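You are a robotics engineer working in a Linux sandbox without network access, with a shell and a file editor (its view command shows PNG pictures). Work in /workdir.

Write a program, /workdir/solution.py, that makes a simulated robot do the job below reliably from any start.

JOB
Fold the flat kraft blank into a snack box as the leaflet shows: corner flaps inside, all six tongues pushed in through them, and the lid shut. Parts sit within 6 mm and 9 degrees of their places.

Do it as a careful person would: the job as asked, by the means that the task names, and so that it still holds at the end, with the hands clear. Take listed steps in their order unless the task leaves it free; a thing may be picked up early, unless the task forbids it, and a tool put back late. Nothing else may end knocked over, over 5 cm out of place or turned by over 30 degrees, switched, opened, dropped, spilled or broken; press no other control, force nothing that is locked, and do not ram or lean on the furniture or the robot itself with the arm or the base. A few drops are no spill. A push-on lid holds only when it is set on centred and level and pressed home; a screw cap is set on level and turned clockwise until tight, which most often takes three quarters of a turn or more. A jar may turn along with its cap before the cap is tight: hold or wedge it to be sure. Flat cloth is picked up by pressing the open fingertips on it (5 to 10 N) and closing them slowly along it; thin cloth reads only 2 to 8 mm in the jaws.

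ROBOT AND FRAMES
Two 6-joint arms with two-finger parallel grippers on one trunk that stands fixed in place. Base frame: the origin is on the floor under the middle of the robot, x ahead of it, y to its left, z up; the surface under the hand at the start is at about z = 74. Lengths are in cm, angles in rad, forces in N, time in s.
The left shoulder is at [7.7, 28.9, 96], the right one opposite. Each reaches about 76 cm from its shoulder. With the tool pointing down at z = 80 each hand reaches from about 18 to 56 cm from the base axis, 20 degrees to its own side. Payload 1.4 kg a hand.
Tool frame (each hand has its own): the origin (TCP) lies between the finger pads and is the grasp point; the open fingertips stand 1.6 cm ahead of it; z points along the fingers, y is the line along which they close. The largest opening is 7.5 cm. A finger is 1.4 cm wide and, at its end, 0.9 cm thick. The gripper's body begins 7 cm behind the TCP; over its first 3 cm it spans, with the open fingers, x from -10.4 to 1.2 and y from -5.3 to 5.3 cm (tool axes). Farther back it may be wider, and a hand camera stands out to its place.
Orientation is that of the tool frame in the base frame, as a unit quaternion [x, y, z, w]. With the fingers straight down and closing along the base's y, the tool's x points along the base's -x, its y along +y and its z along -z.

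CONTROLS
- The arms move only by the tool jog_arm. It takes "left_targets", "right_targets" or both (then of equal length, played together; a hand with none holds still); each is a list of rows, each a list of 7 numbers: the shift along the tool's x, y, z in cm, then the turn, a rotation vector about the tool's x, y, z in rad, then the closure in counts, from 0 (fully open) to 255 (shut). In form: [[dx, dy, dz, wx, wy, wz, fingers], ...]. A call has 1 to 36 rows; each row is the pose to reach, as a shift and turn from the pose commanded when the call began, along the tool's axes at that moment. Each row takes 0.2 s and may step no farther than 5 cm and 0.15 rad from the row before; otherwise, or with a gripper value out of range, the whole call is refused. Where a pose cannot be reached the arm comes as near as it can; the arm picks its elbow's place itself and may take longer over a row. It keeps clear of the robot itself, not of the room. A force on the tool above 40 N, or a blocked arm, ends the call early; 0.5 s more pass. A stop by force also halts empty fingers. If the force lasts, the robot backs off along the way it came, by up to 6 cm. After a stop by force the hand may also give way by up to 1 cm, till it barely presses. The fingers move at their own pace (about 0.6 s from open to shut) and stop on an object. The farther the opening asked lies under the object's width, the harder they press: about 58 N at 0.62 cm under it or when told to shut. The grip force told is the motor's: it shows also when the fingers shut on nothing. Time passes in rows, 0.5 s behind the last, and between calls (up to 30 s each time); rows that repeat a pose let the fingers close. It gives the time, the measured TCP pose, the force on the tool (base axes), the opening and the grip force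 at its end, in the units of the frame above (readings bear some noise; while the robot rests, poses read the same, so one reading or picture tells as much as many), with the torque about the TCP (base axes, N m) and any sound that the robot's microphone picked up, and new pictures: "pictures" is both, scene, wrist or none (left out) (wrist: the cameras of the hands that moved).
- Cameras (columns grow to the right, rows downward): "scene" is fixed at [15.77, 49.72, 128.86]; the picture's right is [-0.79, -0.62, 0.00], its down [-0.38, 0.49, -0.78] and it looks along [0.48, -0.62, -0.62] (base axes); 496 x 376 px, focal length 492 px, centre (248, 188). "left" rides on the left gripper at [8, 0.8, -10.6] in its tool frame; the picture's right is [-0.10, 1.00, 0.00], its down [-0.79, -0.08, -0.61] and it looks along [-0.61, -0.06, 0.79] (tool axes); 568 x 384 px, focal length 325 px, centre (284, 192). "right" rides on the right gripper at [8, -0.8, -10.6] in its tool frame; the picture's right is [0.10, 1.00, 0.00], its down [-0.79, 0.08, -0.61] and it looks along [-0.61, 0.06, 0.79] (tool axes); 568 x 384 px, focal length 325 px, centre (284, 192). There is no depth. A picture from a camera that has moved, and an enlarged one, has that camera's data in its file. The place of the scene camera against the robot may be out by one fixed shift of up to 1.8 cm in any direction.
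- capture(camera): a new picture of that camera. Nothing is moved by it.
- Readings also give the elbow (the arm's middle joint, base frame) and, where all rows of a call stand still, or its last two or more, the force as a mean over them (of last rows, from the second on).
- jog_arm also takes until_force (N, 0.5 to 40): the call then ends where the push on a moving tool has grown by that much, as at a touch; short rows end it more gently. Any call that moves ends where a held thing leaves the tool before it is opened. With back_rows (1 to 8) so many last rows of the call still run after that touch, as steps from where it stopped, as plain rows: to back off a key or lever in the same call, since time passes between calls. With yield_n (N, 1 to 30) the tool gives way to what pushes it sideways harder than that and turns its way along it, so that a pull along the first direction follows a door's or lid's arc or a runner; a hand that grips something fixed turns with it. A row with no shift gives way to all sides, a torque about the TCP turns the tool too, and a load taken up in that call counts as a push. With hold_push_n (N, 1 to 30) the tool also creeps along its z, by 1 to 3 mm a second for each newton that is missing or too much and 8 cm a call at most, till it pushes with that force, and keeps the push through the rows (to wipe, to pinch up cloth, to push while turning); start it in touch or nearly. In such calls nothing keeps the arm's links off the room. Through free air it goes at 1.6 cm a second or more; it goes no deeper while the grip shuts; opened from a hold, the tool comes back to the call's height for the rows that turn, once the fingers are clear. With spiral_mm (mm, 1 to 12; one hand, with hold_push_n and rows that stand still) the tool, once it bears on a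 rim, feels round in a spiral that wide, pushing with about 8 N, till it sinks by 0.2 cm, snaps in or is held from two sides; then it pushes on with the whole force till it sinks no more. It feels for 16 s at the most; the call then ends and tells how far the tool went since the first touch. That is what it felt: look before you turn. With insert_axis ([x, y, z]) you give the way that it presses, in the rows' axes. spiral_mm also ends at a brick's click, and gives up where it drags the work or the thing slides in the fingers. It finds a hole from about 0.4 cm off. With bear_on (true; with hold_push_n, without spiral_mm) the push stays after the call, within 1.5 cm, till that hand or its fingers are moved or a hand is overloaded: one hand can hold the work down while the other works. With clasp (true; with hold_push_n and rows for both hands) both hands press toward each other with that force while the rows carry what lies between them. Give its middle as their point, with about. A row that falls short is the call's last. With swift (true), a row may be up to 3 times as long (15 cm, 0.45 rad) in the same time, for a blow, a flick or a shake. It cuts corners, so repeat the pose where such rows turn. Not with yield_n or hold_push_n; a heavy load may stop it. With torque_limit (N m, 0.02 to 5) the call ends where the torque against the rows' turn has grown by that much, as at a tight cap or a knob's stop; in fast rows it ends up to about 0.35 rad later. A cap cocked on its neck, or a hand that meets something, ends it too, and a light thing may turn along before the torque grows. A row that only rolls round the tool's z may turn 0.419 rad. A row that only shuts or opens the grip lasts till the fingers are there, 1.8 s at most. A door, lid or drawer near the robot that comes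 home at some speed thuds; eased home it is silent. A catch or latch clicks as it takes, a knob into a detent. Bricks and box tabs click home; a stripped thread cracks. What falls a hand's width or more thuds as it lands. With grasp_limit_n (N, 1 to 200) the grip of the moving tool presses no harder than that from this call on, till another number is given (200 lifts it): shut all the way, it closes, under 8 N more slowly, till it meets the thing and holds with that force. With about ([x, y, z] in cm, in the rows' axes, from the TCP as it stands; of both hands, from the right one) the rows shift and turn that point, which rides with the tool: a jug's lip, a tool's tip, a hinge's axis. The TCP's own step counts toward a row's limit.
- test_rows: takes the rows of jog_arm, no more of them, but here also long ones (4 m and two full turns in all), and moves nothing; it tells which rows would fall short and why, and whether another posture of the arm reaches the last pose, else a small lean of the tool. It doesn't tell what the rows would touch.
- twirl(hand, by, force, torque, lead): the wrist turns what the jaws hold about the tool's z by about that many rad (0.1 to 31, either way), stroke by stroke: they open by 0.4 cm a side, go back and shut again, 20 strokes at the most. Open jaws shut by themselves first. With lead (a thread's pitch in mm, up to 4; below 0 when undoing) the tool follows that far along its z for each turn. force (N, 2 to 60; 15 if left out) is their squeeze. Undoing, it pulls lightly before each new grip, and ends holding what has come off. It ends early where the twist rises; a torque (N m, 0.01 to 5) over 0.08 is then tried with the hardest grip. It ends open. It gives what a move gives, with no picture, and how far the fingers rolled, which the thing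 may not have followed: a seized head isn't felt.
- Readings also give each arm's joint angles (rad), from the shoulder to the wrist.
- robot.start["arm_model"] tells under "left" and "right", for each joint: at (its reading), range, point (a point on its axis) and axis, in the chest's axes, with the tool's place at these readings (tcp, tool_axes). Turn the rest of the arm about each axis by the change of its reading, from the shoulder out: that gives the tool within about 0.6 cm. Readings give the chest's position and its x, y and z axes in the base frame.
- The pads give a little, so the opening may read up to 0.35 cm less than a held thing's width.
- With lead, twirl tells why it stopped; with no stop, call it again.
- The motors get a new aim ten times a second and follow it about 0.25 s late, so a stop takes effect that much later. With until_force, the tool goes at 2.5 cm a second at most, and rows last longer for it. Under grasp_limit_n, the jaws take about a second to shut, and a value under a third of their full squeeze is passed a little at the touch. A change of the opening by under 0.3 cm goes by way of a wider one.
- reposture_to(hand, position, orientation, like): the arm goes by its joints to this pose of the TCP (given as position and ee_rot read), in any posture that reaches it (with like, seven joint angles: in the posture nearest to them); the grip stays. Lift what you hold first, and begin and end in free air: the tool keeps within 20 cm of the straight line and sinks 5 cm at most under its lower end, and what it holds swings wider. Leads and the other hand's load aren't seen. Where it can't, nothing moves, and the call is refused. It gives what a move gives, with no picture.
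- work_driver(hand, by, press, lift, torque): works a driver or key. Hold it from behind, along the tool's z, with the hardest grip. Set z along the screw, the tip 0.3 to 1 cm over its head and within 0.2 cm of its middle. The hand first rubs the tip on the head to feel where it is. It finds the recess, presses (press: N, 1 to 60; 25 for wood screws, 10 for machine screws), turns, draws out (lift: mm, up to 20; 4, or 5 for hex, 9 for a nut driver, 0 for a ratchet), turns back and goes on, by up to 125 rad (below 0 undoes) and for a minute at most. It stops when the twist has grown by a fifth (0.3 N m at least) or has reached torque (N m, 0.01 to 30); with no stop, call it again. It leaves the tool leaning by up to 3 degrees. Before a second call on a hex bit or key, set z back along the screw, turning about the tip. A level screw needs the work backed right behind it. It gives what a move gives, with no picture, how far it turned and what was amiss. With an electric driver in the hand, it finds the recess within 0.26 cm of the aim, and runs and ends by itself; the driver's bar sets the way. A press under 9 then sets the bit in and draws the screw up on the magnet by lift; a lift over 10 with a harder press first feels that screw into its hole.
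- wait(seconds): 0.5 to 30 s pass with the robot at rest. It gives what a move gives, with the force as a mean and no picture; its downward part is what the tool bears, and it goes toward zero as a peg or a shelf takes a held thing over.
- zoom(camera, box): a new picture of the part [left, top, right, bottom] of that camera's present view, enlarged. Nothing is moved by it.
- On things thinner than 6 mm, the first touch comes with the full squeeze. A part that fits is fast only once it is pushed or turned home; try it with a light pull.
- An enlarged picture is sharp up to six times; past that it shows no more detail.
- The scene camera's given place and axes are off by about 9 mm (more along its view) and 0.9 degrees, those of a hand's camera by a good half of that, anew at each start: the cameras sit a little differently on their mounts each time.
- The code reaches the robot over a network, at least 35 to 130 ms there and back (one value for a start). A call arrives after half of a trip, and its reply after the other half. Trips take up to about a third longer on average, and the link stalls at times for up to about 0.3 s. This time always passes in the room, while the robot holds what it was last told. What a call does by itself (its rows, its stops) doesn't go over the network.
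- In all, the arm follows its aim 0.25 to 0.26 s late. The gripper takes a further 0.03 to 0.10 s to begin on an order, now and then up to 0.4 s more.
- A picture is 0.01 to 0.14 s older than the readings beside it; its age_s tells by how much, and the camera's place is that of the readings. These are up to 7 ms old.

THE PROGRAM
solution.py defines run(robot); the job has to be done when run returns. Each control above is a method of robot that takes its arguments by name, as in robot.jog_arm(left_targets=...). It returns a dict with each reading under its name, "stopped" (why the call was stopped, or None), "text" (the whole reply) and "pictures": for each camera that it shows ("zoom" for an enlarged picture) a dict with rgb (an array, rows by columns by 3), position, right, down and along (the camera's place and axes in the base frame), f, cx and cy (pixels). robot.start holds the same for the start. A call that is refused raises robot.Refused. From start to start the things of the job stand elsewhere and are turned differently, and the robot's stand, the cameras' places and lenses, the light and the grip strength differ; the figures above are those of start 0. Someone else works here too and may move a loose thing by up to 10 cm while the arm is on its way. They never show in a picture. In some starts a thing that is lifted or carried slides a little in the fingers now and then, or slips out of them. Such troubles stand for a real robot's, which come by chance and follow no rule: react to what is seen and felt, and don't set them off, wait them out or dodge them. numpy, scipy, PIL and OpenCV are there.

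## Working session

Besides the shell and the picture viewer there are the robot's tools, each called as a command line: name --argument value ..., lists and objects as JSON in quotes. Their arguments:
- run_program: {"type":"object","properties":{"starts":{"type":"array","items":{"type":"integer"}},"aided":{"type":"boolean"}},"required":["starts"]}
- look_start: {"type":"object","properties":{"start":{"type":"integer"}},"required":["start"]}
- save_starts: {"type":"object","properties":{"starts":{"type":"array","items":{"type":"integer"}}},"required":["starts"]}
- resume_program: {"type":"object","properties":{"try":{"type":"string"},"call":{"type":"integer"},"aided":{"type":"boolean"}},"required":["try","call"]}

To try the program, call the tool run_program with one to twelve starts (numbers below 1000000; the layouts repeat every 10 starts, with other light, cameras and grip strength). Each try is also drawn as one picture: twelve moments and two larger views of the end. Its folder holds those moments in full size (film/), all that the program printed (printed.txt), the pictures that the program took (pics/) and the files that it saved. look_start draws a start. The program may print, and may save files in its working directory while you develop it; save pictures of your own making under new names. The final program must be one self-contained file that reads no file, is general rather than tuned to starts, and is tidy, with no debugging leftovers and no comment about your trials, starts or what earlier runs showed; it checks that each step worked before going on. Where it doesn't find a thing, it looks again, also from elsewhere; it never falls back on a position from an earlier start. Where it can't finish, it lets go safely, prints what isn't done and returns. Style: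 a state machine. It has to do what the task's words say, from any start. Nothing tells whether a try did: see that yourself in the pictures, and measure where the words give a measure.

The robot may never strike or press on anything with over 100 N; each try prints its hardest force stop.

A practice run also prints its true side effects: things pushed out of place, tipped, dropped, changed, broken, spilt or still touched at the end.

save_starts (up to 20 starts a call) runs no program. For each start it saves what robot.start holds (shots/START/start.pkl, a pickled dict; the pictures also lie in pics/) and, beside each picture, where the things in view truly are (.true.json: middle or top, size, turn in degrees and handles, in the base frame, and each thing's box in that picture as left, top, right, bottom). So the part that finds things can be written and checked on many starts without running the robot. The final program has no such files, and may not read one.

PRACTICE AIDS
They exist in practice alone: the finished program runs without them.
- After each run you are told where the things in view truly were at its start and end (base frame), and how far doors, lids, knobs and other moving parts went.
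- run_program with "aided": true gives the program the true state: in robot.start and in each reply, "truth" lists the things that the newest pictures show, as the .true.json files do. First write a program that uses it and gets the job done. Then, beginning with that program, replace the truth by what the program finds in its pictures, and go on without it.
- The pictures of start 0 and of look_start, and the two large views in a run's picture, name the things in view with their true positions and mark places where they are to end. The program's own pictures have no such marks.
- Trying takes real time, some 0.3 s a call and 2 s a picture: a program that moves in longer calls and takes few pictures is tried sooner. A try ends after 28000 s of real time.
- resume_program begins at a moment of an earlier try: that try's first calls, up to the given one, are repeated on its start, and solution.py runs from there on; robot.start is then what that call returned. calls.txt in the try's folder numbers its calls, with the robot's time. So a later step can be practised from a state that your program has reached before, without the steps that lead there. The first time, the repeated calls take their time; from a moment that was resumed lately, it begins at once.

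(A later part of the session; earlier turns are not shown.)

run_program --starts '[120,121,122,123,124,125]' --aided true

```text
start 120: the program ran to its end; ended at 1703 s after 891 calls; force stops 0; side effects: none; picture: runs/087_start120/film.png
truly, at the start (base frame, cm): kraft snack box middle [52.2, -5.7, 74.0], turned 25.0 degrees; kraft snack box left lid tongue middle [34.6, 10.1, 74.4], turned to -0.0 degrees (shut 36.0, open 0.0); kraft snack box left lid corner flap middle [33.3, 13.4, 74.3], turned to -0.0 degrees (shut 90.0, open 0.0); kraft snack box left lid skirt middle [36.5, 6.8, 74.3], turned to 12.0 degrees (shut 90.0, open 0.0); kraft snack box lid lip middle [41.5, 17.2, 74.4], turned to 12.0 degrees (shut 90.0, open 0.0); kraft snack box lid middle [44.6, 10.6, 74.0], turned to -0.0 degrees (shut 90.0, open 0.0); kraft snack box left back corner flap middle [40.9, -1.5, 74.0], turned to 0.0 degrees (shut 90.0, open 0.0); kraft snack box back wall middle [48.4, 2.4, 74.0], turned to -0.0 degrees (shut 90.0, open 0.0); kraft snack box left back tongue middle [40.1, -7.0, 75.0], turned to -0.0 degrees (shut 65.0, open 0.0); kraft snack box left front tongue middle [43.4, -14.1, 75.0], turned to -0.0 degrees (shut 65.0, open 0.0); kraft snack box right lid corner flap middle [49.7, 21.1, 74.3], turned to -0.0 degrees (shut 90.0, open 0.0); kraft snack box right lid tongue middle [51.4, 17.9, 74.4], turned to -0.0 degrees (shut 36.0, open 0.0); kraft snack box right lid skirt middle [52.7, 14.4, 74.3], turned to 12.0 degrees (shut 90.0, open 0.0); kraft snack box left wall middle [43.2, -9.8, 74.7], turned to 12.0 degrees (shut 90.0, open 0.0); kraft snack box left front corner flap middle [47.1, -17.5, 74.7], turned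 to -0.0 degrees (shut 90.0, open 0.0); large gold collar middle [43.5, -30.0, 75.7], turned -90.0 degrees
truly, at the end (base frame, cm): kraft snack box middle [46.3, 5.3, 74.0], turned -179.0 degrees; kraft snack box right lid corner flap middle [39.0, 4.8, 89.2], turned to 93.0 degrees (shut 90.0, open 0.0); kraft snack box right lid tongue middle [39.2, 4.8, 88.5], turned to 44.2 degrees (shut 36.0, open 0.0); kraft snack box right front tongue middle [39.5, 9.1, 78.8], turned to 6.3 degrees (shut 65.0, open 0.0); large gold collar middle [43.5, -30.0, 75.7], turned -90.0 degrees; kraft snack box right front corner flap middle [39.6, 8.1, 77.1], turned to 90.3 degrees (shut 90.0, open 0.0); kraft snack box right lid skirt middle [38.8, 2.9, 85.2], turned to 90.1 degrees (shut 90.0, open 0.0); kraft snack box lid lip middle [46.3, 5.4, 90.8], turned to 83.2 degrees (shut 90.0, open 0.0); kraft snack box front wall middle [46.3, 11.1, 77.2], turned to 88.2 degrees (shut 90.0, open 0.0); kraft snack box right wall middle [39.5, 5.2, 77.1], turned to 90.4 degrees (shut 90.0, open 0.0); kraft snack box lid middle [46.4, 1.7, 85.8], turned to 25.1 degrees (shut 90.0, open 0.0); kraft snack box right back tongue middle [40.2, 1.3, 79.3], turned to 69.4 degrees (shut 65.0, open 0.0); kraft snack box left front tongue middle [52.5, 9.3, 79.2], turned to 65.5 degrees (shut 65.0, open 0.0); kraft snack box right back corner flap middle [39.7, 1.1, 76.9], turned to 92.9 degrees (shut 90.0, open 0.0); kraft snack box left lid tongue middle [53.5, 5.0, 88.5], turned to 42.1 degrees (shut 36.0, open 0.0); kraft snack box left lid corner flap middle [53.7, 5.0, 89.2], turned to 93.2 degrees (shut 90.0, open 0.0)
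truly, parts that move: kraft snack box left lid tongue turns from 36 (shut) to 0 (open) degrees: -0 at the start, -0 to 75.2 on the way, 42.1 at the end; kraft snack box left lid corner flap turns from 90 (shut) to 0 (open) degrees: -0 at the start, -0.1 to 158.4 on the way, 93.2 at the end; kraft snack box left lid skirt turns from 90 (shut) to 0 (open) degrees: 12 at the start, 12 to 149.1 on the way, 90.7 at the end; kraft snack box lid lip turns from 90 (shut) to 0 (open) degrees: 12 at the start, -0.1 to 91.7 on the way, 83.2 at the end; kraft snack box lid turns from 90 (shut) to 0 (open) degrees: -0 at the start, -3.8 to 36.1 on the way, 25.1 at the end; kraft snack box left back corner flap turns from 90 (shut) to 0 (open) degrees: 0 at the start, 0 to 146.2 on the way, 89.5 at the end; kraft snack box back wall turns from 90 (shut) to 0 (open) degrees: -0 at the start, -1.2 to 90.9 on the way, 88.2 at the end; kraft snack box left back tongue turns from 65 (shut) to 0 (open) degrees: -0 at the start, -0 to 97.5 on the way, 66.2 at the end

start 121: the program ran to its end; ended at 1644 s after 856 calls; force stops 0; side effects: none; picture: runs/087_start121/film.png
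truly, at the start (base frame, cm): kraft snack box middle [54.8, -3.7, 74.0], turned 19.0 degrees; kraft snack box left lid corner flap middle [38.0, 17.2, 74.3], turned to -0.0 degrees (shut 90.0, open 0.0); kraft snack box left lid tongue middle [39.0, 13.8, 74.4], turned to -0.0 degrees (shut 36.0, open 0.0); kraft snack box left lid skirt middle [40.5, 10.3, 74.3], turned to 12.0 degrees (shut 90.0, open 0.0); kraft snack box left front tongue middle [45.2, -11.2, 75.0], turned to -0.0 degrees (shut 65.0, open 0.0); kraft snack box lid lip middle [46.6, 20.2, 74.4], turned to 12.0 degrees (shut 90.0, open 0.0); kraft snack box left front corner flap middle [48.5, -15.0, 74.7], turned to -0.0 degrees (shut 90.0, open 0.0); kraft snack box left wall middle [45.5, -6.9, 74.7], turned to 12.0 degrees (shut 90.0, open 0.0); kraft snack box left back tongue middle [42.6, -3.8, 75.0], turned to -0.0 degrees (shut 65.0, open 0.0); kraft snack box lid middle [49.0, 13.3, 74.0], turned to -0.0 degrees (shut 90.0, open 0.0); kraft snack box left back corner flap middle [44.1, 1.6, 74.0], turned to 0.0 degrees (shut 90.0, open 0.0); large gold collar middle [53.5, -25.0, 75.7], turned -90.0 degrees; kraft snack box back wall middle [51.9, 4.7, 74.0], turned to -0.0 degrees (shut 90.0, open 0.0); kraft snack box right lid corner flap middle [55.2, 23.1, 74.3], turned to -0.0 degrees (shut 90.0, open 0.0); kraft snack box right lid tongue middle [56.5, 19.8, 74.4], turned to -0.0 degrees (shut 36.0, open 0.0); kraft snack box right lid skirt middle [57.4, 16.2, 74.3], turned to 12.0 degrees (shut 90.0, open 0.0)
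truly, at the end (base frame, cm): kraft snack box right lid skirt middle [46.9, 11.8, 79.0], turned to 90.4 degrees (shut 90.0, open 0.0); kraft snack box right wall middle [47.5, 11.8, 77.1], turned to 90.4 degrees (shut 90.0, open 0.0); kraft snack box lid lip middle [54.5, 17.8, 78.9], turned to 83.4 degrees (shut 90.0, open 0.0); large gold collar middle [53.5, -25.0, 75.7], turned -90.0 degrees; kraft snack box front wall middle [54.5, 17.5, 77.2], turned to 88.6 degrees (shut 90.0, open 0.0); kraft snack box lid middle [54.4, 11.8, 80.4], turned to 91.3 degrees (shut 90.0, open 0.0); kraft snack box back wall middle [54.3, 5.9, 77.3], turned to 89.0 degrees (shut 90.0, open 0.0); kraft snack box left lid corner flap middle [61.8, 16.0, 78.8], turned to 92.1 degrees (shut 90.0, open 0.0); kraft snack box left lid tongue middle [61.9, 15.4, 78.5], turned to 35.0 degrees (shut 36.0, open 0.0); tower base middle [54.5, -44.5, 75.7], turned -90.0 degrees; kraft snack box left lid skirt middle [62.1, 11.6, 79.0], turned to 83.6 degrees (shut 90.0, open 0.0); kraft tape roll middle [64.5, 39.5, 75.8], turned -90.0 degrees; small gold collar middle [71.0, -27.5, 75.5], turned -90.0 degrees
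truly, parts that move: kraft snack box left lid corner flap turns from 90 (shut) to 0 (open) degrees: -0 at the start, -0.1 to 161.5 on the way, 92.1 at the end; kraft snack box left lid tongue turns from 36 (shut) to 0 (open) degrees: -0 at the start, -0 to 73.4 on the way, 35 at the end; kraft snack box left lid skirt turns from 90 (shut) to 0 (open) degrees: 12 at the start, 12 to 144.1 on the way, 83.6 at the end; kraft snack box left front tongue turns from 65 (shut) to 0 (open) degrees: -0 at the start, -0 to 93.9 on the way, 67.2 at the end; kraft snack box lid lip turns from 90 (shut) to 0 (open) degrees: 12 at the start, 0 to 91.5 on the way, 83.4 at the end; kraft snack box left front corner flap turns from 90 (shut) to 0 (open) degrees: -0 at the start, -0 to 151.2 on the way, 89.9 at the end; kraft snack box left wall turns from 90 (shut) to 0 (open) degrees: 12 at the start, 12 to 137.4 on the way, 90.3 at the end; kraft snack box left back tongue turns from 65 (shut) to 0 (open) degrees: -0 at the start, -0 to 85 on the way, 67.2 at the end

start 122: the program ran to its end; ended at 1525 s after 784 calls; force stops 0; side effects: none; picture: runs/087_start122/film.png
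truly, at the start (base frame, cm): kraft snack box middle [55.7, -0.2, 74.0], turned 23.0 degrees; kraft snack box left front tongue middle [46.6, -8.3, 75.0], turned to -0.0 degrees (shut 65.0, open 0.0); kraft snack box left lid tongue middle [38.7, 16.1, 74.4], turned to -0.0 degrees (shut 36.0, open 0.0); kraft snack box left back tongue middle [43.6, -1.1, 75.0], turned to -0.0 degrees (shut 65.0, open 0.0); kraft snack box left lid corner flap middle [37.5, 19.5, 74.3], turned to -0.0 degrees (shut 90.0, open 0.0); kraft snack box left lid skirt middle [40.5, 12.8, 74.3], turned to 12.0 degrees (shut 90.0, open 0.0); kraft snack box left wall middle [46.7, -4.1, 74.7], turned to 11.9 degrees (shut 90.0, open 0.0); kraft snack box left front corner flap middle [50.2, -11.9, 74.7], turned to -0.0 degrees (shut 90.0, open 0.0); kraft snack box left back corner flap middle [44.6, 4.3, 74.0], turned to 0.0 degrees (shut 90.0, open 0.0); kraft snack box lid lip middle [45.8, 23.0, 74.4], turned to 12.0 degrees (shut 90.0, open 0.0); kraft snack box lid middle [48.7, 16.3, 74.0], turned to -0.0 degrees (shut 90.0, open 0.0); large gold collar middle [53.5, -25.0, 75.7], turned -90.0 degrees; kraft snack box back wall middle [52.2, 8.0, 74.0], turned to -0.0 degrees (shut 90.0, open 0.0); kraft snack box front wall middle [59.2, -8.3, 74.7], turned to 11.8 degrees (shut 90.0, open 0.0); kraft snack box right lid corner flap middle [54.2, 26.6, 74.3], turned to -0.0 degrees (shut 90.0, open 0.0); kraft snack box right lid tongue middle [55.7, 23.4, 74.4], turned to -0.0 degrees (shut 36.0, open 0.0)
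truly, at the end (base frame, cm): kraft snack box right lid corner flap middle [39.1, 17.9, 78.8], turned to 91.9 degrees (shut 90.0, open 0.0); kraft snack box right lid tongue middle [39.1, 17.2, 78.6], turned to 33.4 degrees (shut 36.0, open 0.0); kraft snack box right lid skirt middle [38.1, 13.6, 79.0], turned to 90.3 degrees (shut 90.0, open 0.0); kraft snack box right wall middle [38.7, 13.4, 77.1], turned to 90.3 degrees (shut 90.0, open 0.0); kraft snack box lid lip middle [46.6, 18.2, 78.9], turned to 83.4 degrees (shut 90.0, open 0.0); kraft snack box lid middle [45.5, 12.3, 80.4], turned to 91.3 degrees (shut 90.0, open 0.0); kraft snack box front wall middle [46.5, 17.9, 77.2], turned to 88.6 degrees (shut 90.0, open 0.0); kraft snack box right back corner flap middle [38.1, 9.4, 76.9], turned to 89.9 degrees (shut 90.0, open 0.0); kraft snack box back wall middle [44.5, 6.6, 77.3], turned to 89.0 degrees (shut 90.0, open 0.0); kraft snack box left lid corner flap middle [53.5, 15.3, 78.8], turned to 91.2 degrees (shut 90.0, open 0.0); kraft snack box left lid tongue middle [53.3, 14.7, 78.6], turned to 30.8 degrees (shut 36.0, open 0.0); large gold collar middle [53.5, -25.0, 75.7], turned -90.0 degrees; kraft snack box left lid skirt middle [53.0, 10.9, 79.0], turned to 89.6 degrees (shut 90.0, open 0.0); tower base middle [54.5, -44.5, 75.7], turned -90.0 degrees; kraft tape roll middle [64.5, 39.5, 75.8], turned -90.0 degrees; small gold collar middle [71.0, -27.5, 75.5], turned -90.0 degrees
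truly, parts that move: kraft snack box left front tongue turns from 65 (shut) to 0 (open) degrees: -0 at the start, -0 to 89.1 on the way, 63.8 at the end; kraft snack box left lid tongue turns from 36 (shut) to 0 (open) degrees: -0 at the start, -0 to 71.5 on the way, 30.8 at the end; kraft snack box left back tongue turns from 65 (shut) to 0 (open) degrees: -0 at the start, -0 to 92 on the way, 69.9 at the end; kraft snack box left lid corner flap turns from 90 (shut) to 0 (open) degrees: -0 at the start, -0 to 158.8 on the way, 91.2 at the end; kraft snack box left lid skirt turns from 90 (shut) to 0 (open) degrees: 12 at the start, 12 to 151.5 on the way, 89.6 at the end; kraft snack box left wall turns from 90 (shut) to 0 (open) degrees: 11.9 at the start, 11.9 to 139.1 on the way, 90.3 at the end; kraft snack box left front corner flap turns from 90 (shut) to 0 (open) degrees: -0 at the start, -0.1 to 151.6 on the way, 90 at the end; kraft snack box left back corner flap turns from 90 (shut) to 0 (open) degrees: 0 at the start, 0 to 153.1 on the way, 90 at the end

start 123: the program ran to its end; ended at 2049 s after 1095 calls; force stops 0; side effects: none; picture: runs/087_start123/film.png
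truly, at the start (base frame, cm): kraft snack box middle [48.0, 4.8, 74.0], turned 7.0 degrees; kraft snack box left front corner flap middle [39.6, -5.0, 74.7], turned to -0.0 degrees (shut 90.0, open 0.0); kraft snack box left front tongue middle [37.1, -0.6, 75.0], turned to -0.0 degrees (shut 65.0, open 0.0); kraft snack box left lid skirt middle [36.9, 21.4, 74.3], turned to 12.0 degrees (shut 90.0, open 0.0); kraft snack box left lid tongue middle [36.1, 25.1, 74.4], turned to -0.0 degrees (shut 36.0, open 0.0); kraft snack box left lid corner flap middle [35.8, 28.6, 74.3], turned to -0.0 degrees (shut 90.0, open 0.0); kraft snack box left wall middle [38.3, 3.5, 74.7], turned to 12.0 degrees (shut 90.0, open 0.0); large gold collar middle [43.5, -20.0, 75.7], turned -90.0 degrees; kraft snack box left back corner flap middle [38.6, 12.1, 74.0], turned to 0.0 degrees (shut 90.0, open 0.0); kraft snack box left back tongue middle [36.1, 7.2, 75.0], turned to -0.0 degrees (shut 65.0, open 0.0); kraft snack box lid middle [45.8, 22.6, 74.0], turned to -0.0 degrees (shut 90.0, open 0.0); kraft snack box front wall middle [49.2, -4.0, 74.7], turned to 12.0 degrees (shut 90.0, open 0.0); kraft snack box lid lip middle [44.8, 29.8, 74.4], turned to 12.0 degrees (shut 90.0, open 0.0); kraft snack box back wall middle [46.9, 13.6, 74.0], turned to -0.0 degrees (shut 90.0, open 0.0); kraft snack box right lid skirt middle [54.6, 23.7, 74.3], turned to 12.0 degrees (shut 90.0, open 0.0); kraft snack box right lid tongue middle [54.4, 27.5, 74.4], turned to -0.0 degrees (shut 36.0, open 0.0)
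truly, at the end (base frame, cm): kraft snack box middle [44.2, 12.2, 74.0], turned -176.0 degrees; kraft snack box lid lip middle [43.8, 18.2, 82.0], turned to 82.9 degrees (shut 90.0, open 0.0); kraft snack box right lid skirt middle [36.6, 11.8, 80.5], turned to 88.3 degrees (shut 90.0, open 0.0); kraft snack box lid middle [44.2, 12.0, 81.9], turned to 77.7 degrees (shut 90.0, open 0.0); kraft snack box front wall middle [43.8, 18.0, 77.2], turned to 88.2 degrees (shut 90.0, open 0.0); kraft snack box right wall middle [37.3, 11.7, 77.1], turned to 90.2 degrees (shut 90.0, open 0.0); large gold collar middle [43.6, -20.0, 75.7], turned -91.0 degrees; kraft snack box left lid corner flap middle [50.3, 17.4, 81.5], turned to 126.0 degrees (shut 90.0, open 0.0); kraft snack box right back corner flap middle [37.8, 7.6, 76.9], turned to 89.7 degrees (shut 90.0, open 0.0); kraft snack box left lid tongue middle [51.1, 16.6, 80.9], turned to 52.8 degrees (shut 36.0, open 0.0); kraft snack box left lid skirt middle [51.8, 12.9, 80.5], turned to 87.7 degrees (shut 90.0, open 0.0); tower base middle [44.5, -39.5, 75.7], turned -90.0 degrees; kraft snack box back wall middle [44.6, 6.4, 77.3], turned to 88.2 degrees (shut 90.0, open 0.0); small gold collar middle [61.0, -22.5, 75.5], turned -90.0 degrees; kraft tape roll middle [54.5, 44.5, 75.8], turned -90.0 degrees; thumb nut middle [62.0, -36.5, 75.8], turned 90.0 degrees
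truly, parts that move: kraft snack box left front corner flap turns from 90 (shut) to 0 (open) degrees: -0 at the start, -0 to 153.2 on the way, 91.9 at the end; kraft snack box left front tongue turns from 65 (shut) to 0 (open) degrees: -0 at the start, -0 to 100 on the way, 65.5 at the end; kraft snack box left lid skirt turns from 90 (shut) to 0 (open) degrees: 12 at the start, 12 to 152.6 on the way, 87.7 at the end; kraft snack box left lid tongue turns from 36 (shut) to 0 (open) degrees: -0 at the start, -0 to 96.5 on the way, 52.8 at the end; kraft snack box left lid corner flap turns from 90 (shut) to 0 (open) degrees: -0 at the start, -0.1 to 172 on the way, 126 at the end; kraft snack box left wall turns from 90 (shut) to 0 (open) degrees: 12 at the start, 12 to 140.4 on the way, 90.3 at the end; kraft snack box left back corner flap turns from 90 (shut) to 0 (open) degrees: 0 at the start, 0 to 153.3 on the way, 90 at the end; kraft snack box left back tongue turns from 65 (shut) to 0 (open) degrees: -0 at the start, -0 to 91.7 on the way, 70.6 at the end

start 124: the program ran to its end; ended at 1729 s after 917 calls; force stops 0; side effects: none; picture: runs/087_start124/film.png
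truly, at the start (base frame, cm): kraft snack box middle [54.1, -5.1, 74.0], turned 41.0 degrees; kraft snack box left lid corner flap middle [30.7, 8.1, 74.3], turned to -0.0 degrees (shut 90.0, open 0.0); kraft snack box left lid tongue middle [32.9, 5.3, 74.4], turned to -0.0 degrees (shut 36.0, open 0.0); kraft snack box lid lip middle [37.6, 14.0, 74.4], turned to 12.0 degrees (shut 90.0, open 0.0); kraft snack box left lid skirt middle [35.6, 2.6, 74.3], turned to 12.0 degrees (shut 90.0, open 0.0); kraft snack box lid middle [42.4, 8.5, 74.0], turned to -0.0 degrees (shut 90.0, open 0.0); kraft snack box right lid corner flap middle [44.5, 19.9, 74.3], turned to -0.0 degrees (shut 90.0, open 0.0); kraft snack box right lid tongue middle [47.0, 17.3, 74.4], turned to -0.0 degrees (shut 36.0, open 0.0); kraft snack box left back corner flap middle [42.1, -4.2, 74.0], turned to 0.0 degrees (shut 90.0, open 0.0); kraft snack box right lid skirt middle [49.2, 14.3, 74.3], turned to 12.0 degrees (shut 90.0, open 0.0); kraft snack box back wall middle [48.3, 1.6, 74.0], turned to -0.0 degrees (shut 90.0, open 0.0); kraft snack box left back tongue middle [42.8, -9.7, 75.0], turned to -0.0 degrees (shut 65.0, open 0.0); kraft snack box left front tongue middle [47.9, -15.6, 75.0], turned to -0.0 degrees (shut 65.0, open 0.0); kraft snack box left wall middle [46.6, -11.6, 74.7], turned to 11.9 degrees (shut 90.0, open 0.0); kraft snack box right back corner flap middle [55.0, 6.8, 74.0], turned to 0.0 degrees (shut 90.0, open 0.0); kraft snack box left front corner flap middle [52.4, -17.9, 74.7], turned to -0.0 degrees (shut 90.0, open 0.0)
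truly, at the end (base frame, cm): kraft snack box right lid tongue middle [42.8, 10.8, 78.6], turned to 33.6 degrees (shut 36.0, open 0.0); kraft snack box right lid skirt middle [42.6, 7.0, 79.0], turned to 90.0 degrees (shut 90.0, open 0.0); kraft snack box lid lip middle [49.9, 13.3, 78.9], turned to 83.4 degrees (shut 90.0, open 0.0); kraft snack box right wall middle [43.3, 7.0, 77.1], turned to 90.3 degrees (shut 90.0, open 0.0); kraft snack box front wall middle [50.0, 13.0, 77.2], turned to 88.6 degrees (shut 90.0, open 0.0); kraft snack box lid middle [50.1, 7.3, 80.4], turned to 91.3 degrees (shut 90.0, open 0.0); large gold collar middle [53.5, -30.0, 75.7], turned -90.0 degrees; kraft snack box right back corner flap middle [43.5, 3.0, 76.9], turned to 89.9 degrees (shut 90.0, open 0.0); kraft snack box left lid corner flap middle [57.3, 11.9, 78.8], turned to 91.8 degrees (shut 90.0, open 0.0); kraft snack box left lid tongue middle [57.2, 11.3, 78.6], turned to 34.2 degrees (shut 36.0, open 0.0); kraft snack box back wall middle [50.3, 1.5, 77.3], turned to 89.0 degrees (shut 90.0, open 0.0); kraft snack box left lid skirt middle [57.7, 7.5, 79.0], turned to 90.0 degrees (shut 90.0, open 0.0); kraft tape roll middle [64.5, 34.5, 75.8], turned -90.0 degrees; tower base middle [54.5, -49.5, 75.7], turned -90.0 degrees; small gold collar middle [71.0, -32.5, 75.5], turned -90.0 degrees
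truly, parts that move: kraft snack box left lid corner flap turns from 90 (shut) to 0 (open) degrees: -0 at the start, -0.1 to 157.6 on the way, 91.8 at the end; kraft snack box left lid tongue turns from 36 (shut) to 0 (open) degrees: -0 at the start, -0 to 79.3 on the way, 34.2 at the end; kraft snack box lid lip turns from 90 (shut) to 0 (open) degrees: 12 at the start, 0 to 91.2 on the way, 83.4 at the end; kraft snack box left lid skirt turns from 90 (shut) to 0 (open) degrees: 12 at the start, 12 to 146.5 on the way, 90 at the end; kraft snack box lid turns from 90 (shut) to 0 (open) degrees: -0 at the start, -10.8 to 91.4 on the way, 91.3 at the end; kraft snack box right lid corner flap turns from 90 (shut) to 0 (open) degrees: -0 at the start, -0 to 156.8 on the way, 91.7 at the end; kraft snack box right lid tongue turns from 36 (shut) to 0 (open) degrees: -0 at the start, -0 to 75.5 on the way, 33.6 at the end; kraft snack box left back corner flap turns from 90 (shut) to 0 (open) degrees: 0 at the start, 0 to 146.4 on the way, 89.9 at the end

start 125: the program ran to its end; ended at 1768 s after 916 calls; force stops 0; side effects: none; picture: runs/087_start125/film.png
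truly, at the start (base frame, cm): kraft snack box middle [50.4, -12.8, 74.0], turned 2.0 degrees; kraft snack box left front tongue middle [39.0, -17.1, 75.0], turned to -0.0 degrees (shut 65.0, open 0.0); kraft snack box left front corner flap middle [41.1, -21.7, 74.7], turned to -0.0 degrees (shut 90.0, open 0.0); kraft snack box left wall middle [40.5, -13.1, 74.7], turned to 12.0 degrees (shut 90.0, open 0.0); kraft snack box left back tongue middle [38.7, -9.3, 75.0], turned to -0.0 degrees (shut 65.0, open 0.0); kraft snack box left lid skirt middle [40.8, 4.8, 74.3], turned to 12.0 degrees (shut 90.0, open 0.0); kraft snack box left lid tongue middle [40.3, 8.6, 74.4], turned to -0.0 degrees (shut 36.0, open 0.0); kraft snack box left lid corner flap middle [40.3, 12.1, 74.3], turned to -0.0 degrees (shut 90.0, open 0.0); kraft snack box left back corner flap middle [41.6, -4.6, 74.0], turned to 0.0 degrees (shut 90.0, open 0.0); kraft snack box front wall middle [50.7, -21.5, 74.7], turned to 12.0 degrees (shut 90.0, open 0.0); large gold collar middle [48.5, -35.0, 75.7], turned -90.0 degrees; kraft snack box lid middle [49.7, 5.2, 74.0], turned to -0.0 degrees (shut 90.0, open 0.0); kraft snack box back wall middle [50.0, -3.9, 74.0], turned to -0.0 degrees (shut 90.0, open 0.0); kraft snack box lid lip middle [49.4, 12.5, 74.4], turned to 12.0 degrees (shut 90.0, open 0.0); kraft snack box right front corner flap middle [60.3, -21.0, 74.7], turned to -0.0 degrees (shut 90.0, open 0.0); kraft snack box right wall middle [60.2, -12.4, 74.7], turned to 12.0 degrees (shut 90.0, open 0.0)
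truly, at the end (base frame, cm): kraft snack box right lid tongue middle [38.8, 11.8, 78.6], turned to 35.1 degrees (shut 36.0, open 0.0); kraft snack box lid lip middle [45.9, 14.5, 78.9], turned to 83.4 degrees (shut 90.0, open 0.0); kraft snack box right lid skirt middle [38.7, 8.1, 79.0], turned to 89.7 degrees (shut 90.0, open 0.0); kraft snack box front wall middle [45.9, 14.2, 77.2], turned to 88.6 degrees (shut 90.0, open 0.0); kraft snack box right wall middle [39.3, 8.1, 77.1], turned to 90.3 degrees (shut 90.0, open 0.0); kraft snack box lid middle [46.2, 8.5, 80.4], turned to 91.3 degrees (shut 90.0, open 0.0); large gold collar middle [48.5, -35.0, 75.7], turned -90.0 degrees; kraft snack box right back corner flap middle [39.7, 4.0, 76.9], turned to 89.9 degrees (shut 90.0, open 0.0); kraft snack box left lid corner flap middle [53.3, 13.2, 78.8], turned to 92.2 degrees (shut 90.0, open 0.0); kraft snack box left lid tongue middle [53.2, 12.5, 78.6], turned to 33.7 degrees (shut 36.0, open 0.0); kraft snack box left lid skirt middle [53.7, 8.8, 79.0], turned to 90.7 degrees (shut 90.0, open 0.0); kraft snack box back wall middle [46.5, 2.7, 77.3], turned to 89.0 degrees (shut 90.0, open 0.0); kraft tape roll middle [59.5, 29.5, 75.8], turned -90.0 degrees; tower base middle [49.5, -54.5, 75.7], turned -90.0 degrees; tape dispenser middle [62.4, 46.0, 78.5], turned -90.0 degrees; small gold collar middle [66.0, -37.5, 75.5], turned -90.0 degrees
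truly, parts that move: kraft snack box left front tongue turns from 65 (shut) to 0 (open) degrees: -0 at the start, -0 to 90 on the way, 65.5 at the end; kraft snack box left front corner flap turns from 90 (shut) to 0 (open) degrees: -0 at the start, -0 to 151.2 on the way, 89.9 at the end; kraft snack box left wall turns from 90 (shut) to 0 (open) degrees: 12 at the start, 12 to 137.4 on the way, 90.3 at the end; kraft snack box left back tongue turns from 65 (shut) to 0 (open) degrees: -0 at the start, -0 to 95.4 on the way, 71 at the end; kraft snack box left lid skirt turns from 90 (shut) to 0 (open) degrees: 12 at the start, 10.6 to 148.1 on the way, 90.7 at the end; kraft snack box left lid tongue turns from 36 (shut) to 0 (open) degrees: -0 at the start, -0 to 75.4 on the way, 33.7 at the end; kraft snack box left lid corner flap turns from 90 (shut) to 0 (open) degrees: -0 at the start, -0.1 to 157.8 on the way, 92.2 at the end; kraft snack box left back corner flap turns from 90 (shut) to 0 (open) degrees: 0 at the start, 0 to 144.7 on the way, 89.9 at the end
```

```bash
cd /workdir && grep -E "MIDWAY|TROUBLE|RESULT|FINAL" runs/087_*/log.txt | cut -c1-200; echo; grep -vE "calib|edge|begun|risen" runs/087_start120/log.txt | cut -c1-220 | tail -n 130
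```

```text
runs/087_start120/log.txt:MIDWAY ('tuck_flap', 'frontflapL', (4, -6, 8))
runs/087_start120/log.txt:MIDWAY moved [ 4.81 -5.89 -0.02]
runs/087_start120/log.txt:RESULT tuck flap frontflapR
runs/087_start120/log.txt:FINAL BAD lid,fronttongueR floor=88 front=88 lid=25 lip=83 wallL=90 frontflapL=90 backflapL=90 skirtL=91 lidflapL=93 fronttongueL=66 backtongueL=66 lidtongueL=42 wallR=90 fro
runs/087_start121/log.txt:MIDWAY ('shut_lid', None, (5, 3, 0))
runs/087_start121/log.txt:MIDWAY moved [ 4.72  2.77 -0.04]
runs/087_start121/log.txt:RESULT None
runs/087_start121/log.txt:FINAL OK floor=89 front=89 lid=91 lip=83 wallL=90 frontflapL=90 backflapL=90 skirtL=84 lidflapL=92 fronttongueL=67? backtongueL=67? lidtongueL=35 wallR=90 frontflapR=90 backf
runs/087_start122/log.txt:MIDWAY ('shut_lid', None, (-3, 4, -12))
runs/087_start122/log.txt:MIDWAY moved [-4.44  3.96 -0.02]
runs/087_start122/log.txt:RESULT None
runs/087_start122/log.txt:FINAL OK floor=89 front=89 lid=91 lip=83 wallL=90 frontflapL=90? backflapL=90 skirtL=90 lidflapL=91 fronttongueL=64 backtongueL=70? lidtongueL=31 wallR=90 frontflapR=90 backf
runs/087_start123/log.txt:TROUBLE 451 a move ended early: time_s: 818.5 left_position: [32.64, 23.65, 91.58] left_ee_rot: [0.182, 0.974, -0.026, 0.132] left_force: [1.3, -0.2, -0.5] left_moment: [-0.0
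runs/087_start123/log.txt:MIDWAY ('push_lid_tongue', 'lidtongueL', (-2, -5, -8))
runs/087_start123/log.txt:MIDWAY moved [-2.07 -5.74  0.  ]
runs/087_start123/log.txt:TROUBLE 827 the card is not where it was < push_lid_tongue poke sight
runs/087_start123/log.txt:TROUBLE 947 the card is not to be seen < shut_lid survey
runs/087_start123/log.txt:RESULT shut lid
runs/087_start123/log.txt:FINAL BAD lid,lidflapL,lidtongueL,lidtongueR floor=88 front=88 lid=78 lip=83 wallL=90 frontflapL=92 backflapL=90 skirtL=88 lidflapL=126 fronttongueL=66 backtongueL=71? lidton
runs/087_start124/log.txt:MIDWAY ('shut_lid', None, (3, -5, 10))
runs/087_start124/log.txt:MIDWAY moved [ 4.01 -4.73  0.  ]
runs/087_start124/log.txt:RESULT None
runs/087_start124/log.txt:FINAL OK floor=89 front=89 lid=91 lip=83 wallL=90 frontflapL=90 backflapL=90 skirtL=90 lidflapL=92 fronttongueL=72 backtongueL=68? lidtongueL=34 wallR=90 frontflapR=90 backfl
runs/087_start125/log.txt:MIDWAY ('set_skirt', 'skirtL', (0, -6, 8))
runs/087_start125/log.txt:MIDWAY moved [-0.05 -5.25 -0.01]
runs/087_start125/log.txt:TROUBLE 598 the fingers do not catch the card's edge < set_skirt set_upright fold lift catch
runs/087_start125/log.txt:RESULT None
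runs/087_start125/log.txt:FINAL OK floor=89 front=89 lid=91 lip=83 wallL=90 frontflapL=90 backflapL=90 skirtL=91 lidflapL=92 fronttongueL=66? backtongueL=71? lidtongueL=34 wallR=90 frontflapR=90 backf

STATE 0 find  t=0 cpu=1
   found [871 977] [53.27 -3.81 74.03]
   LAG left [-0.3   0.1  -0.43] 1003 [ 0.56  1.08  0.59  1.26  1.56 -1.38]
   REST left [-0.19  0.03 -0.21]
   LAG left [-0.24 -0.02 -0.44] 1005 [0.6  1.08 0.78 1.18 1.6  1.71]
   REST left [-0.23 -0.01 -0.45]
   sight (736, 747) [ 0.12  0.04 -0.01]
STATE 82 place  t=102 cpu=17
   drag right wallL 19 True -10.2
   LAG left [-0.47  0.29 -0.56] 1015 [ 0.62  1.27  0.56  1.07  1.38 -1.18]
   REST left [-0.32  0.21 -0.4 ]
  SEEN 109 t=140 (1834, 1866) [48.3  0.7] 90.3
STATE 109 set_corner_flap frontflapL t=140 cpu=19
  SEEN 136 t=187 (1446, 1460) [48.3  0.6] 90.5 front=5
STATE 136 set_corner_flap frontflapR t=187 cpu=21
  SEEN 164 t=232 (1454, 1469) [48.3  0.7] 90.5 frontflapR=91
STATE 164 set_corner_flap backflapL t=232 cpu=24
  SEEN 190 t=278 (1420, 1440) [48.3  0.7] 90.5
STATE 190 set_corner_flap backflapR t=278 cpu=26
  SEEN 218 t=329 (1443, 1459) [48.3  0.7] 90.5 backflapR=91
STATE 218 bend_tongues wallR t=329 cpu=28
   sight (218, 224) [-0.02 -0.2  -0.07] 79.3
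   sight (306, 315) [ 0.02 -0.1  -0.1 ] 74.1
  SEEN 270 t=426 (1281, 1335) [48.3  0.7] 90.3
STATE 270 check_tongue fronttongueR t=426 cpu=32
   gauge fronttongueR 67 20.39
   GAUGE fronttongueR 65.5 64.8
STATE 274 check_tongue backtongueR t=431 cpu=33
   gauge backtongueR 70 20.12
   GAUGE backtongueR 68.5 67.5
STATE 277 lean_wall wallR t=435 cpu=34
  SEEN 298 t=475 (1254, 1310) [48.3  1. ] 90.4 wallR=62
STATE 298 bend_tongues wallL t=475 cpu=36
   sight (246, 250) [-0.08  0.23  0.02] 79.3
   sight (313, 335) [-0.07  0.09  0.05] 74.2
  SEEN 353 t=576 (1238, 1274) [48.3  1. ] 90.6
STATE 353 check_tongue fronttongueL t=576 cpu=40
   gauge fronttongueL 65 17.48
   GAUGE fronttongueL 63.5 62.8
STATE 357 check_tongue backtongueL t=581 cpu=41
   gauge backtongueL 68 18.19
   GAUGE backtongueL 66.5 65.2
STATE 360 lean_wall wallL t=585 cpu=42
  SEEN 381 t=620 (1200, 1244) [48.   0.3] 90.3 wallL=62 frontflapL=85
STATE 381 roll_up  t=620 cpu=44
   roll 0.36 [-0.47 -0.42  0.25]
   roll 15.3 [-0.45 -0.4  -0.02]
   roll 30.24 [-0.47 -0.32 -0.09]
   roll 45.18 [-0.82 -0.27 -0.  ]
   roll 60.12 [-1.72 -0.29 -0.3 ]
   roll 75.06 [-2.21 -0.09 -0.86]
   roll 90.0 [-0.05 -0.26 -0.15]
   rolled [-0.02 -0.21 -0.13] [-0.29 -0.04 -0.4 ]
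  SEEN 419 t=708 (1086, 1131) [47.9  0.6] 90.6 floor=87 front=87 wallL=80 frontflapL=90 backflapL=90(88) wallR=65
STATE 419 shut_wall wallR t=708 cpu=58
  SEEN 438 t=744 (1035, 1093) [48.   0.6] 90.7
STATE 438 slide_out  t=744 cpu=60
  SEEN 456 t=784 (1431, 1504) [63.1  0.3] 90.0 lip=13 frontflapL=92 backflapL=93? frontflapR=106 backflapR=98
STATE 456 set_skirt skirtR t=784 cpu=63
  SEEN 484 t=848 (1381, 1496) [63.1  0.3] 89.9
STATE 484 set_skirt skirtL t=848 cpu=65
  SEEN 512 t=911 (1366, 1475) [63.1  0.4] 90.2 skirtL=84 backflapR=94
STATE 512 set_skirt skirtL t=911 cpu=68
  SEEN 539 t=966 (1368, 1474) [63.1  0.3] 90.1 frontflapR=101 backflapR=92(90)
STATE 539 set_lid_flap lidflapR t=966 cpu=71
  SEEN 567 t=1028 (1388, 1469) [63.1  0.3] 90.2 lip=6 lidflapR=94
STATE 567 set_lid_flap lidflapR t=1028 cpu=73
  SEEN 588 t=1072 (1385, 1490) [63.2  0.4] 90.0 lidflapR=90
STATE 588 set_lid_flap lidflapL t=1072 cpu=75
  SEEN 616 t=1125 (1353, 1455) [63.2  0.4] 90.0
STATE 616 push_lid_tongue lidtongueR t=1125 cpu=78
   sight (667, 696) [-0.01  0.04 -0.15] 86.7 89.4
   poke 0 [-0.03 -0.12  0.14] [-0.01 -0.07 -0.14]
   poke 20 [-0.11 -0.39  0.23] [-0.12  0.13 -0.11]
   poke 40 [-0.06 -0.26  0.17] [-0.11  0.1  -0.12]
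   poke 55 [-0.08 -0.17  0.09] [-0.06  0.05 -0.15]
   poke 69 [-0.07 -0.15  0.07] [-0.04  0.   -0.14]
  SEEN 658 t=1208 (1272, 1359) [63.2  0.3] 90.2 lip=83 skirtR=89 lidflapR=91(94) lidtongueR=38(45)
STATE 658 check_tongue lidtongueR t=1209 cpu=81
   gauge lidtongueR 39 13.05
   GAUGE lidtongueR 37.5 45.1
STATE 662 push_lid_tongue lidtongueL t=1216 cpu=82
   sight (603, 663) [-0.43  0.17  0.08] 86.9 90.7
   poke 0 [-0.09  0.24  0.1 ] [-0.    0.03 -0.36]
   poke 20 [-0.15  0.54  0.3 ] [ 0.04 -0.03 -0.31]
   poke 40 [-0.13  0.41  0.24] [ 0.05 -0.01 -0.31]
   poke 55 [-0.11  0.3   0.19] [ 0.05  0.   -0.32]
   poke 69 [-0.13  0.26  0.12] [ 0.06  0.   -0.32]
  SEEN 702 t=1288 (1263, 1356) [63.4  0.5] 90.8 lip=84 skirtL=90 lidflapL=95 lidtongueL=38(42) lidflapR=90(93) lidtongueR=38(45)
STATE 702 check_tongue lidtongueL t=1288 cpu=85
   gauge lidtongueL 40 16.32
   GAUGE lidtongueL 38.5 41.6
STATE 706 stand_up  t=1295 cpu=86
   choose R (-65, 62, 0) 2.1/0.6
  SEEN 722 t=1325 (717, 806) [44.3  4.4] 160.2 lip=82 lidtongueL=38(42) lidflapR=91(93) lidtongueR=38(45)
STATE 722 tuck_flap frontflapR t=1325 cpu=87
  SEEN 736 t=1348 (814, 907) [46.   3.8] -177.5 lidflapL=92 lidtongueL=38(42) wallR=90 lidflapR=93 lidtongueR=38(45)
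MIDWAY ('tuck_flap', 'frontflapL', (4, -6, 8))
  SEEN 750 t=1373 (801, 940) [50.8 -2.1] -169.0 lidtongueL=38(42) frontflapR=94(90) lidtongueR=38(45)
MIDWAY moved [ 4.81 -5.89 -0.02]
STATE 750 tuck_flap frontflapL t=1373 cpu=91
  SEEN 765 t=1399 (660, 735) [50.5 -2.7] -172.1 front=86(88) lid=3(36) lidtongueL=38(42) frontflapR=91
STATE 765 tuck_flap frontflapR t=1399 cpu=94
  SEEN 779 t=1434 (662, 787) [45.5  0.4] 174.6 lid=4(23) lidtongueL=38(42) lidflapR=90(93) fronttongueR=66(13) lidtongueR=38(45)
STATE 779 tuck_flap frontflapR t=1434 cpu=101
  SEEN 793 t=1459 (674, 794) [46.   0.7] -178.9 lid=4(25) skirtL=78(91) lidtongueL=38(41) lidflapR=90(93) fronttongueR=66(2) lidtongueR=38(45)
STATE 793 tuck_flap frontflapR t=1459 cpu=108
  SEEN 807 t=1485 (688, 813) [46.1  0.8] -179.0 lid=8(25) skirtL=70(91) lidtongueL=38(41) lidflapR=90(93) fronttongueR=66(6) lidtongueR=38(44)
STATE 807 tuck_flap frontflapR t=1485 cpu=115
  SEEN 821 t=1514 (680, 805) [46.   0.7] -179.4 lid=9(25) skirtL=71(91) lidtongueL=38(41) lidflapR=90(93) fronttongueR=66(7) lidtongueR=38(44)
STATE 821 tuck_flap frontflapR t=1514 cpu=121
  SEEN 835 t=1542 (741, 864) [45.9  0.8] -178.2 lid=11(25) skirtL=69(91) lidtongueL=38(41) lidflapR=90(93) fronttongueR=66(8) lidtongueR=38(44)
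STATE 835 tuck_flap frontflapR t=1542 cpu=125
   choose L (-88, 41, 0) 2.8/0.8
  SEEN 849 t=1568 (737, 856) [45.8  0.3] 178.5 lid=14(25) lip=84 skirtL=71(91) lidtongueL=38(42) lidflapR=90(93) fronttongueR=66(8) lidtongueR=38(44)
STATE 849 tuck_flap frontflapR t=1568 cpu=130
   choose L (-92, 46, -1) 4.2/1.3
  SEEN 863 t=1598 (770, 889) [46.3 -0.6] 177.8 lid=15(24) skirtL=71(91) lidtongueL=38(42) frontflapR=92 fronttongueR=66(18) lidtongueR=38(44)
STATE 863 tuck_flap frontflapR t=1599 cpu=136
   choose L (-92, 41, 0) 4.7/1.4
  SEEN 878 t=1624 (834, 956) [46.2  0.6] -178.2 lid=17(25) lip=82 skirtL=72(91) lidtongueL=38(42) backflapR=90(93) lidflapR=90(93) fronttongueR=66(6) lidtongueR=38(44)
RESULT tuck flap frontflapR
END 880 t=1629 cpu=140
FINAL BAD lid,fronttongueR floor=88 front=88 lid=25 lip=83 wallL=90 frontflapL=90 backflapL=90 skirtL=91 lidflapL=93 fronttongueL=66 backtongueL=66 lidtongueL=42 wallR=90 frontflapR=90 backflapR=93 skirtR=90 lidflapR=93 
```

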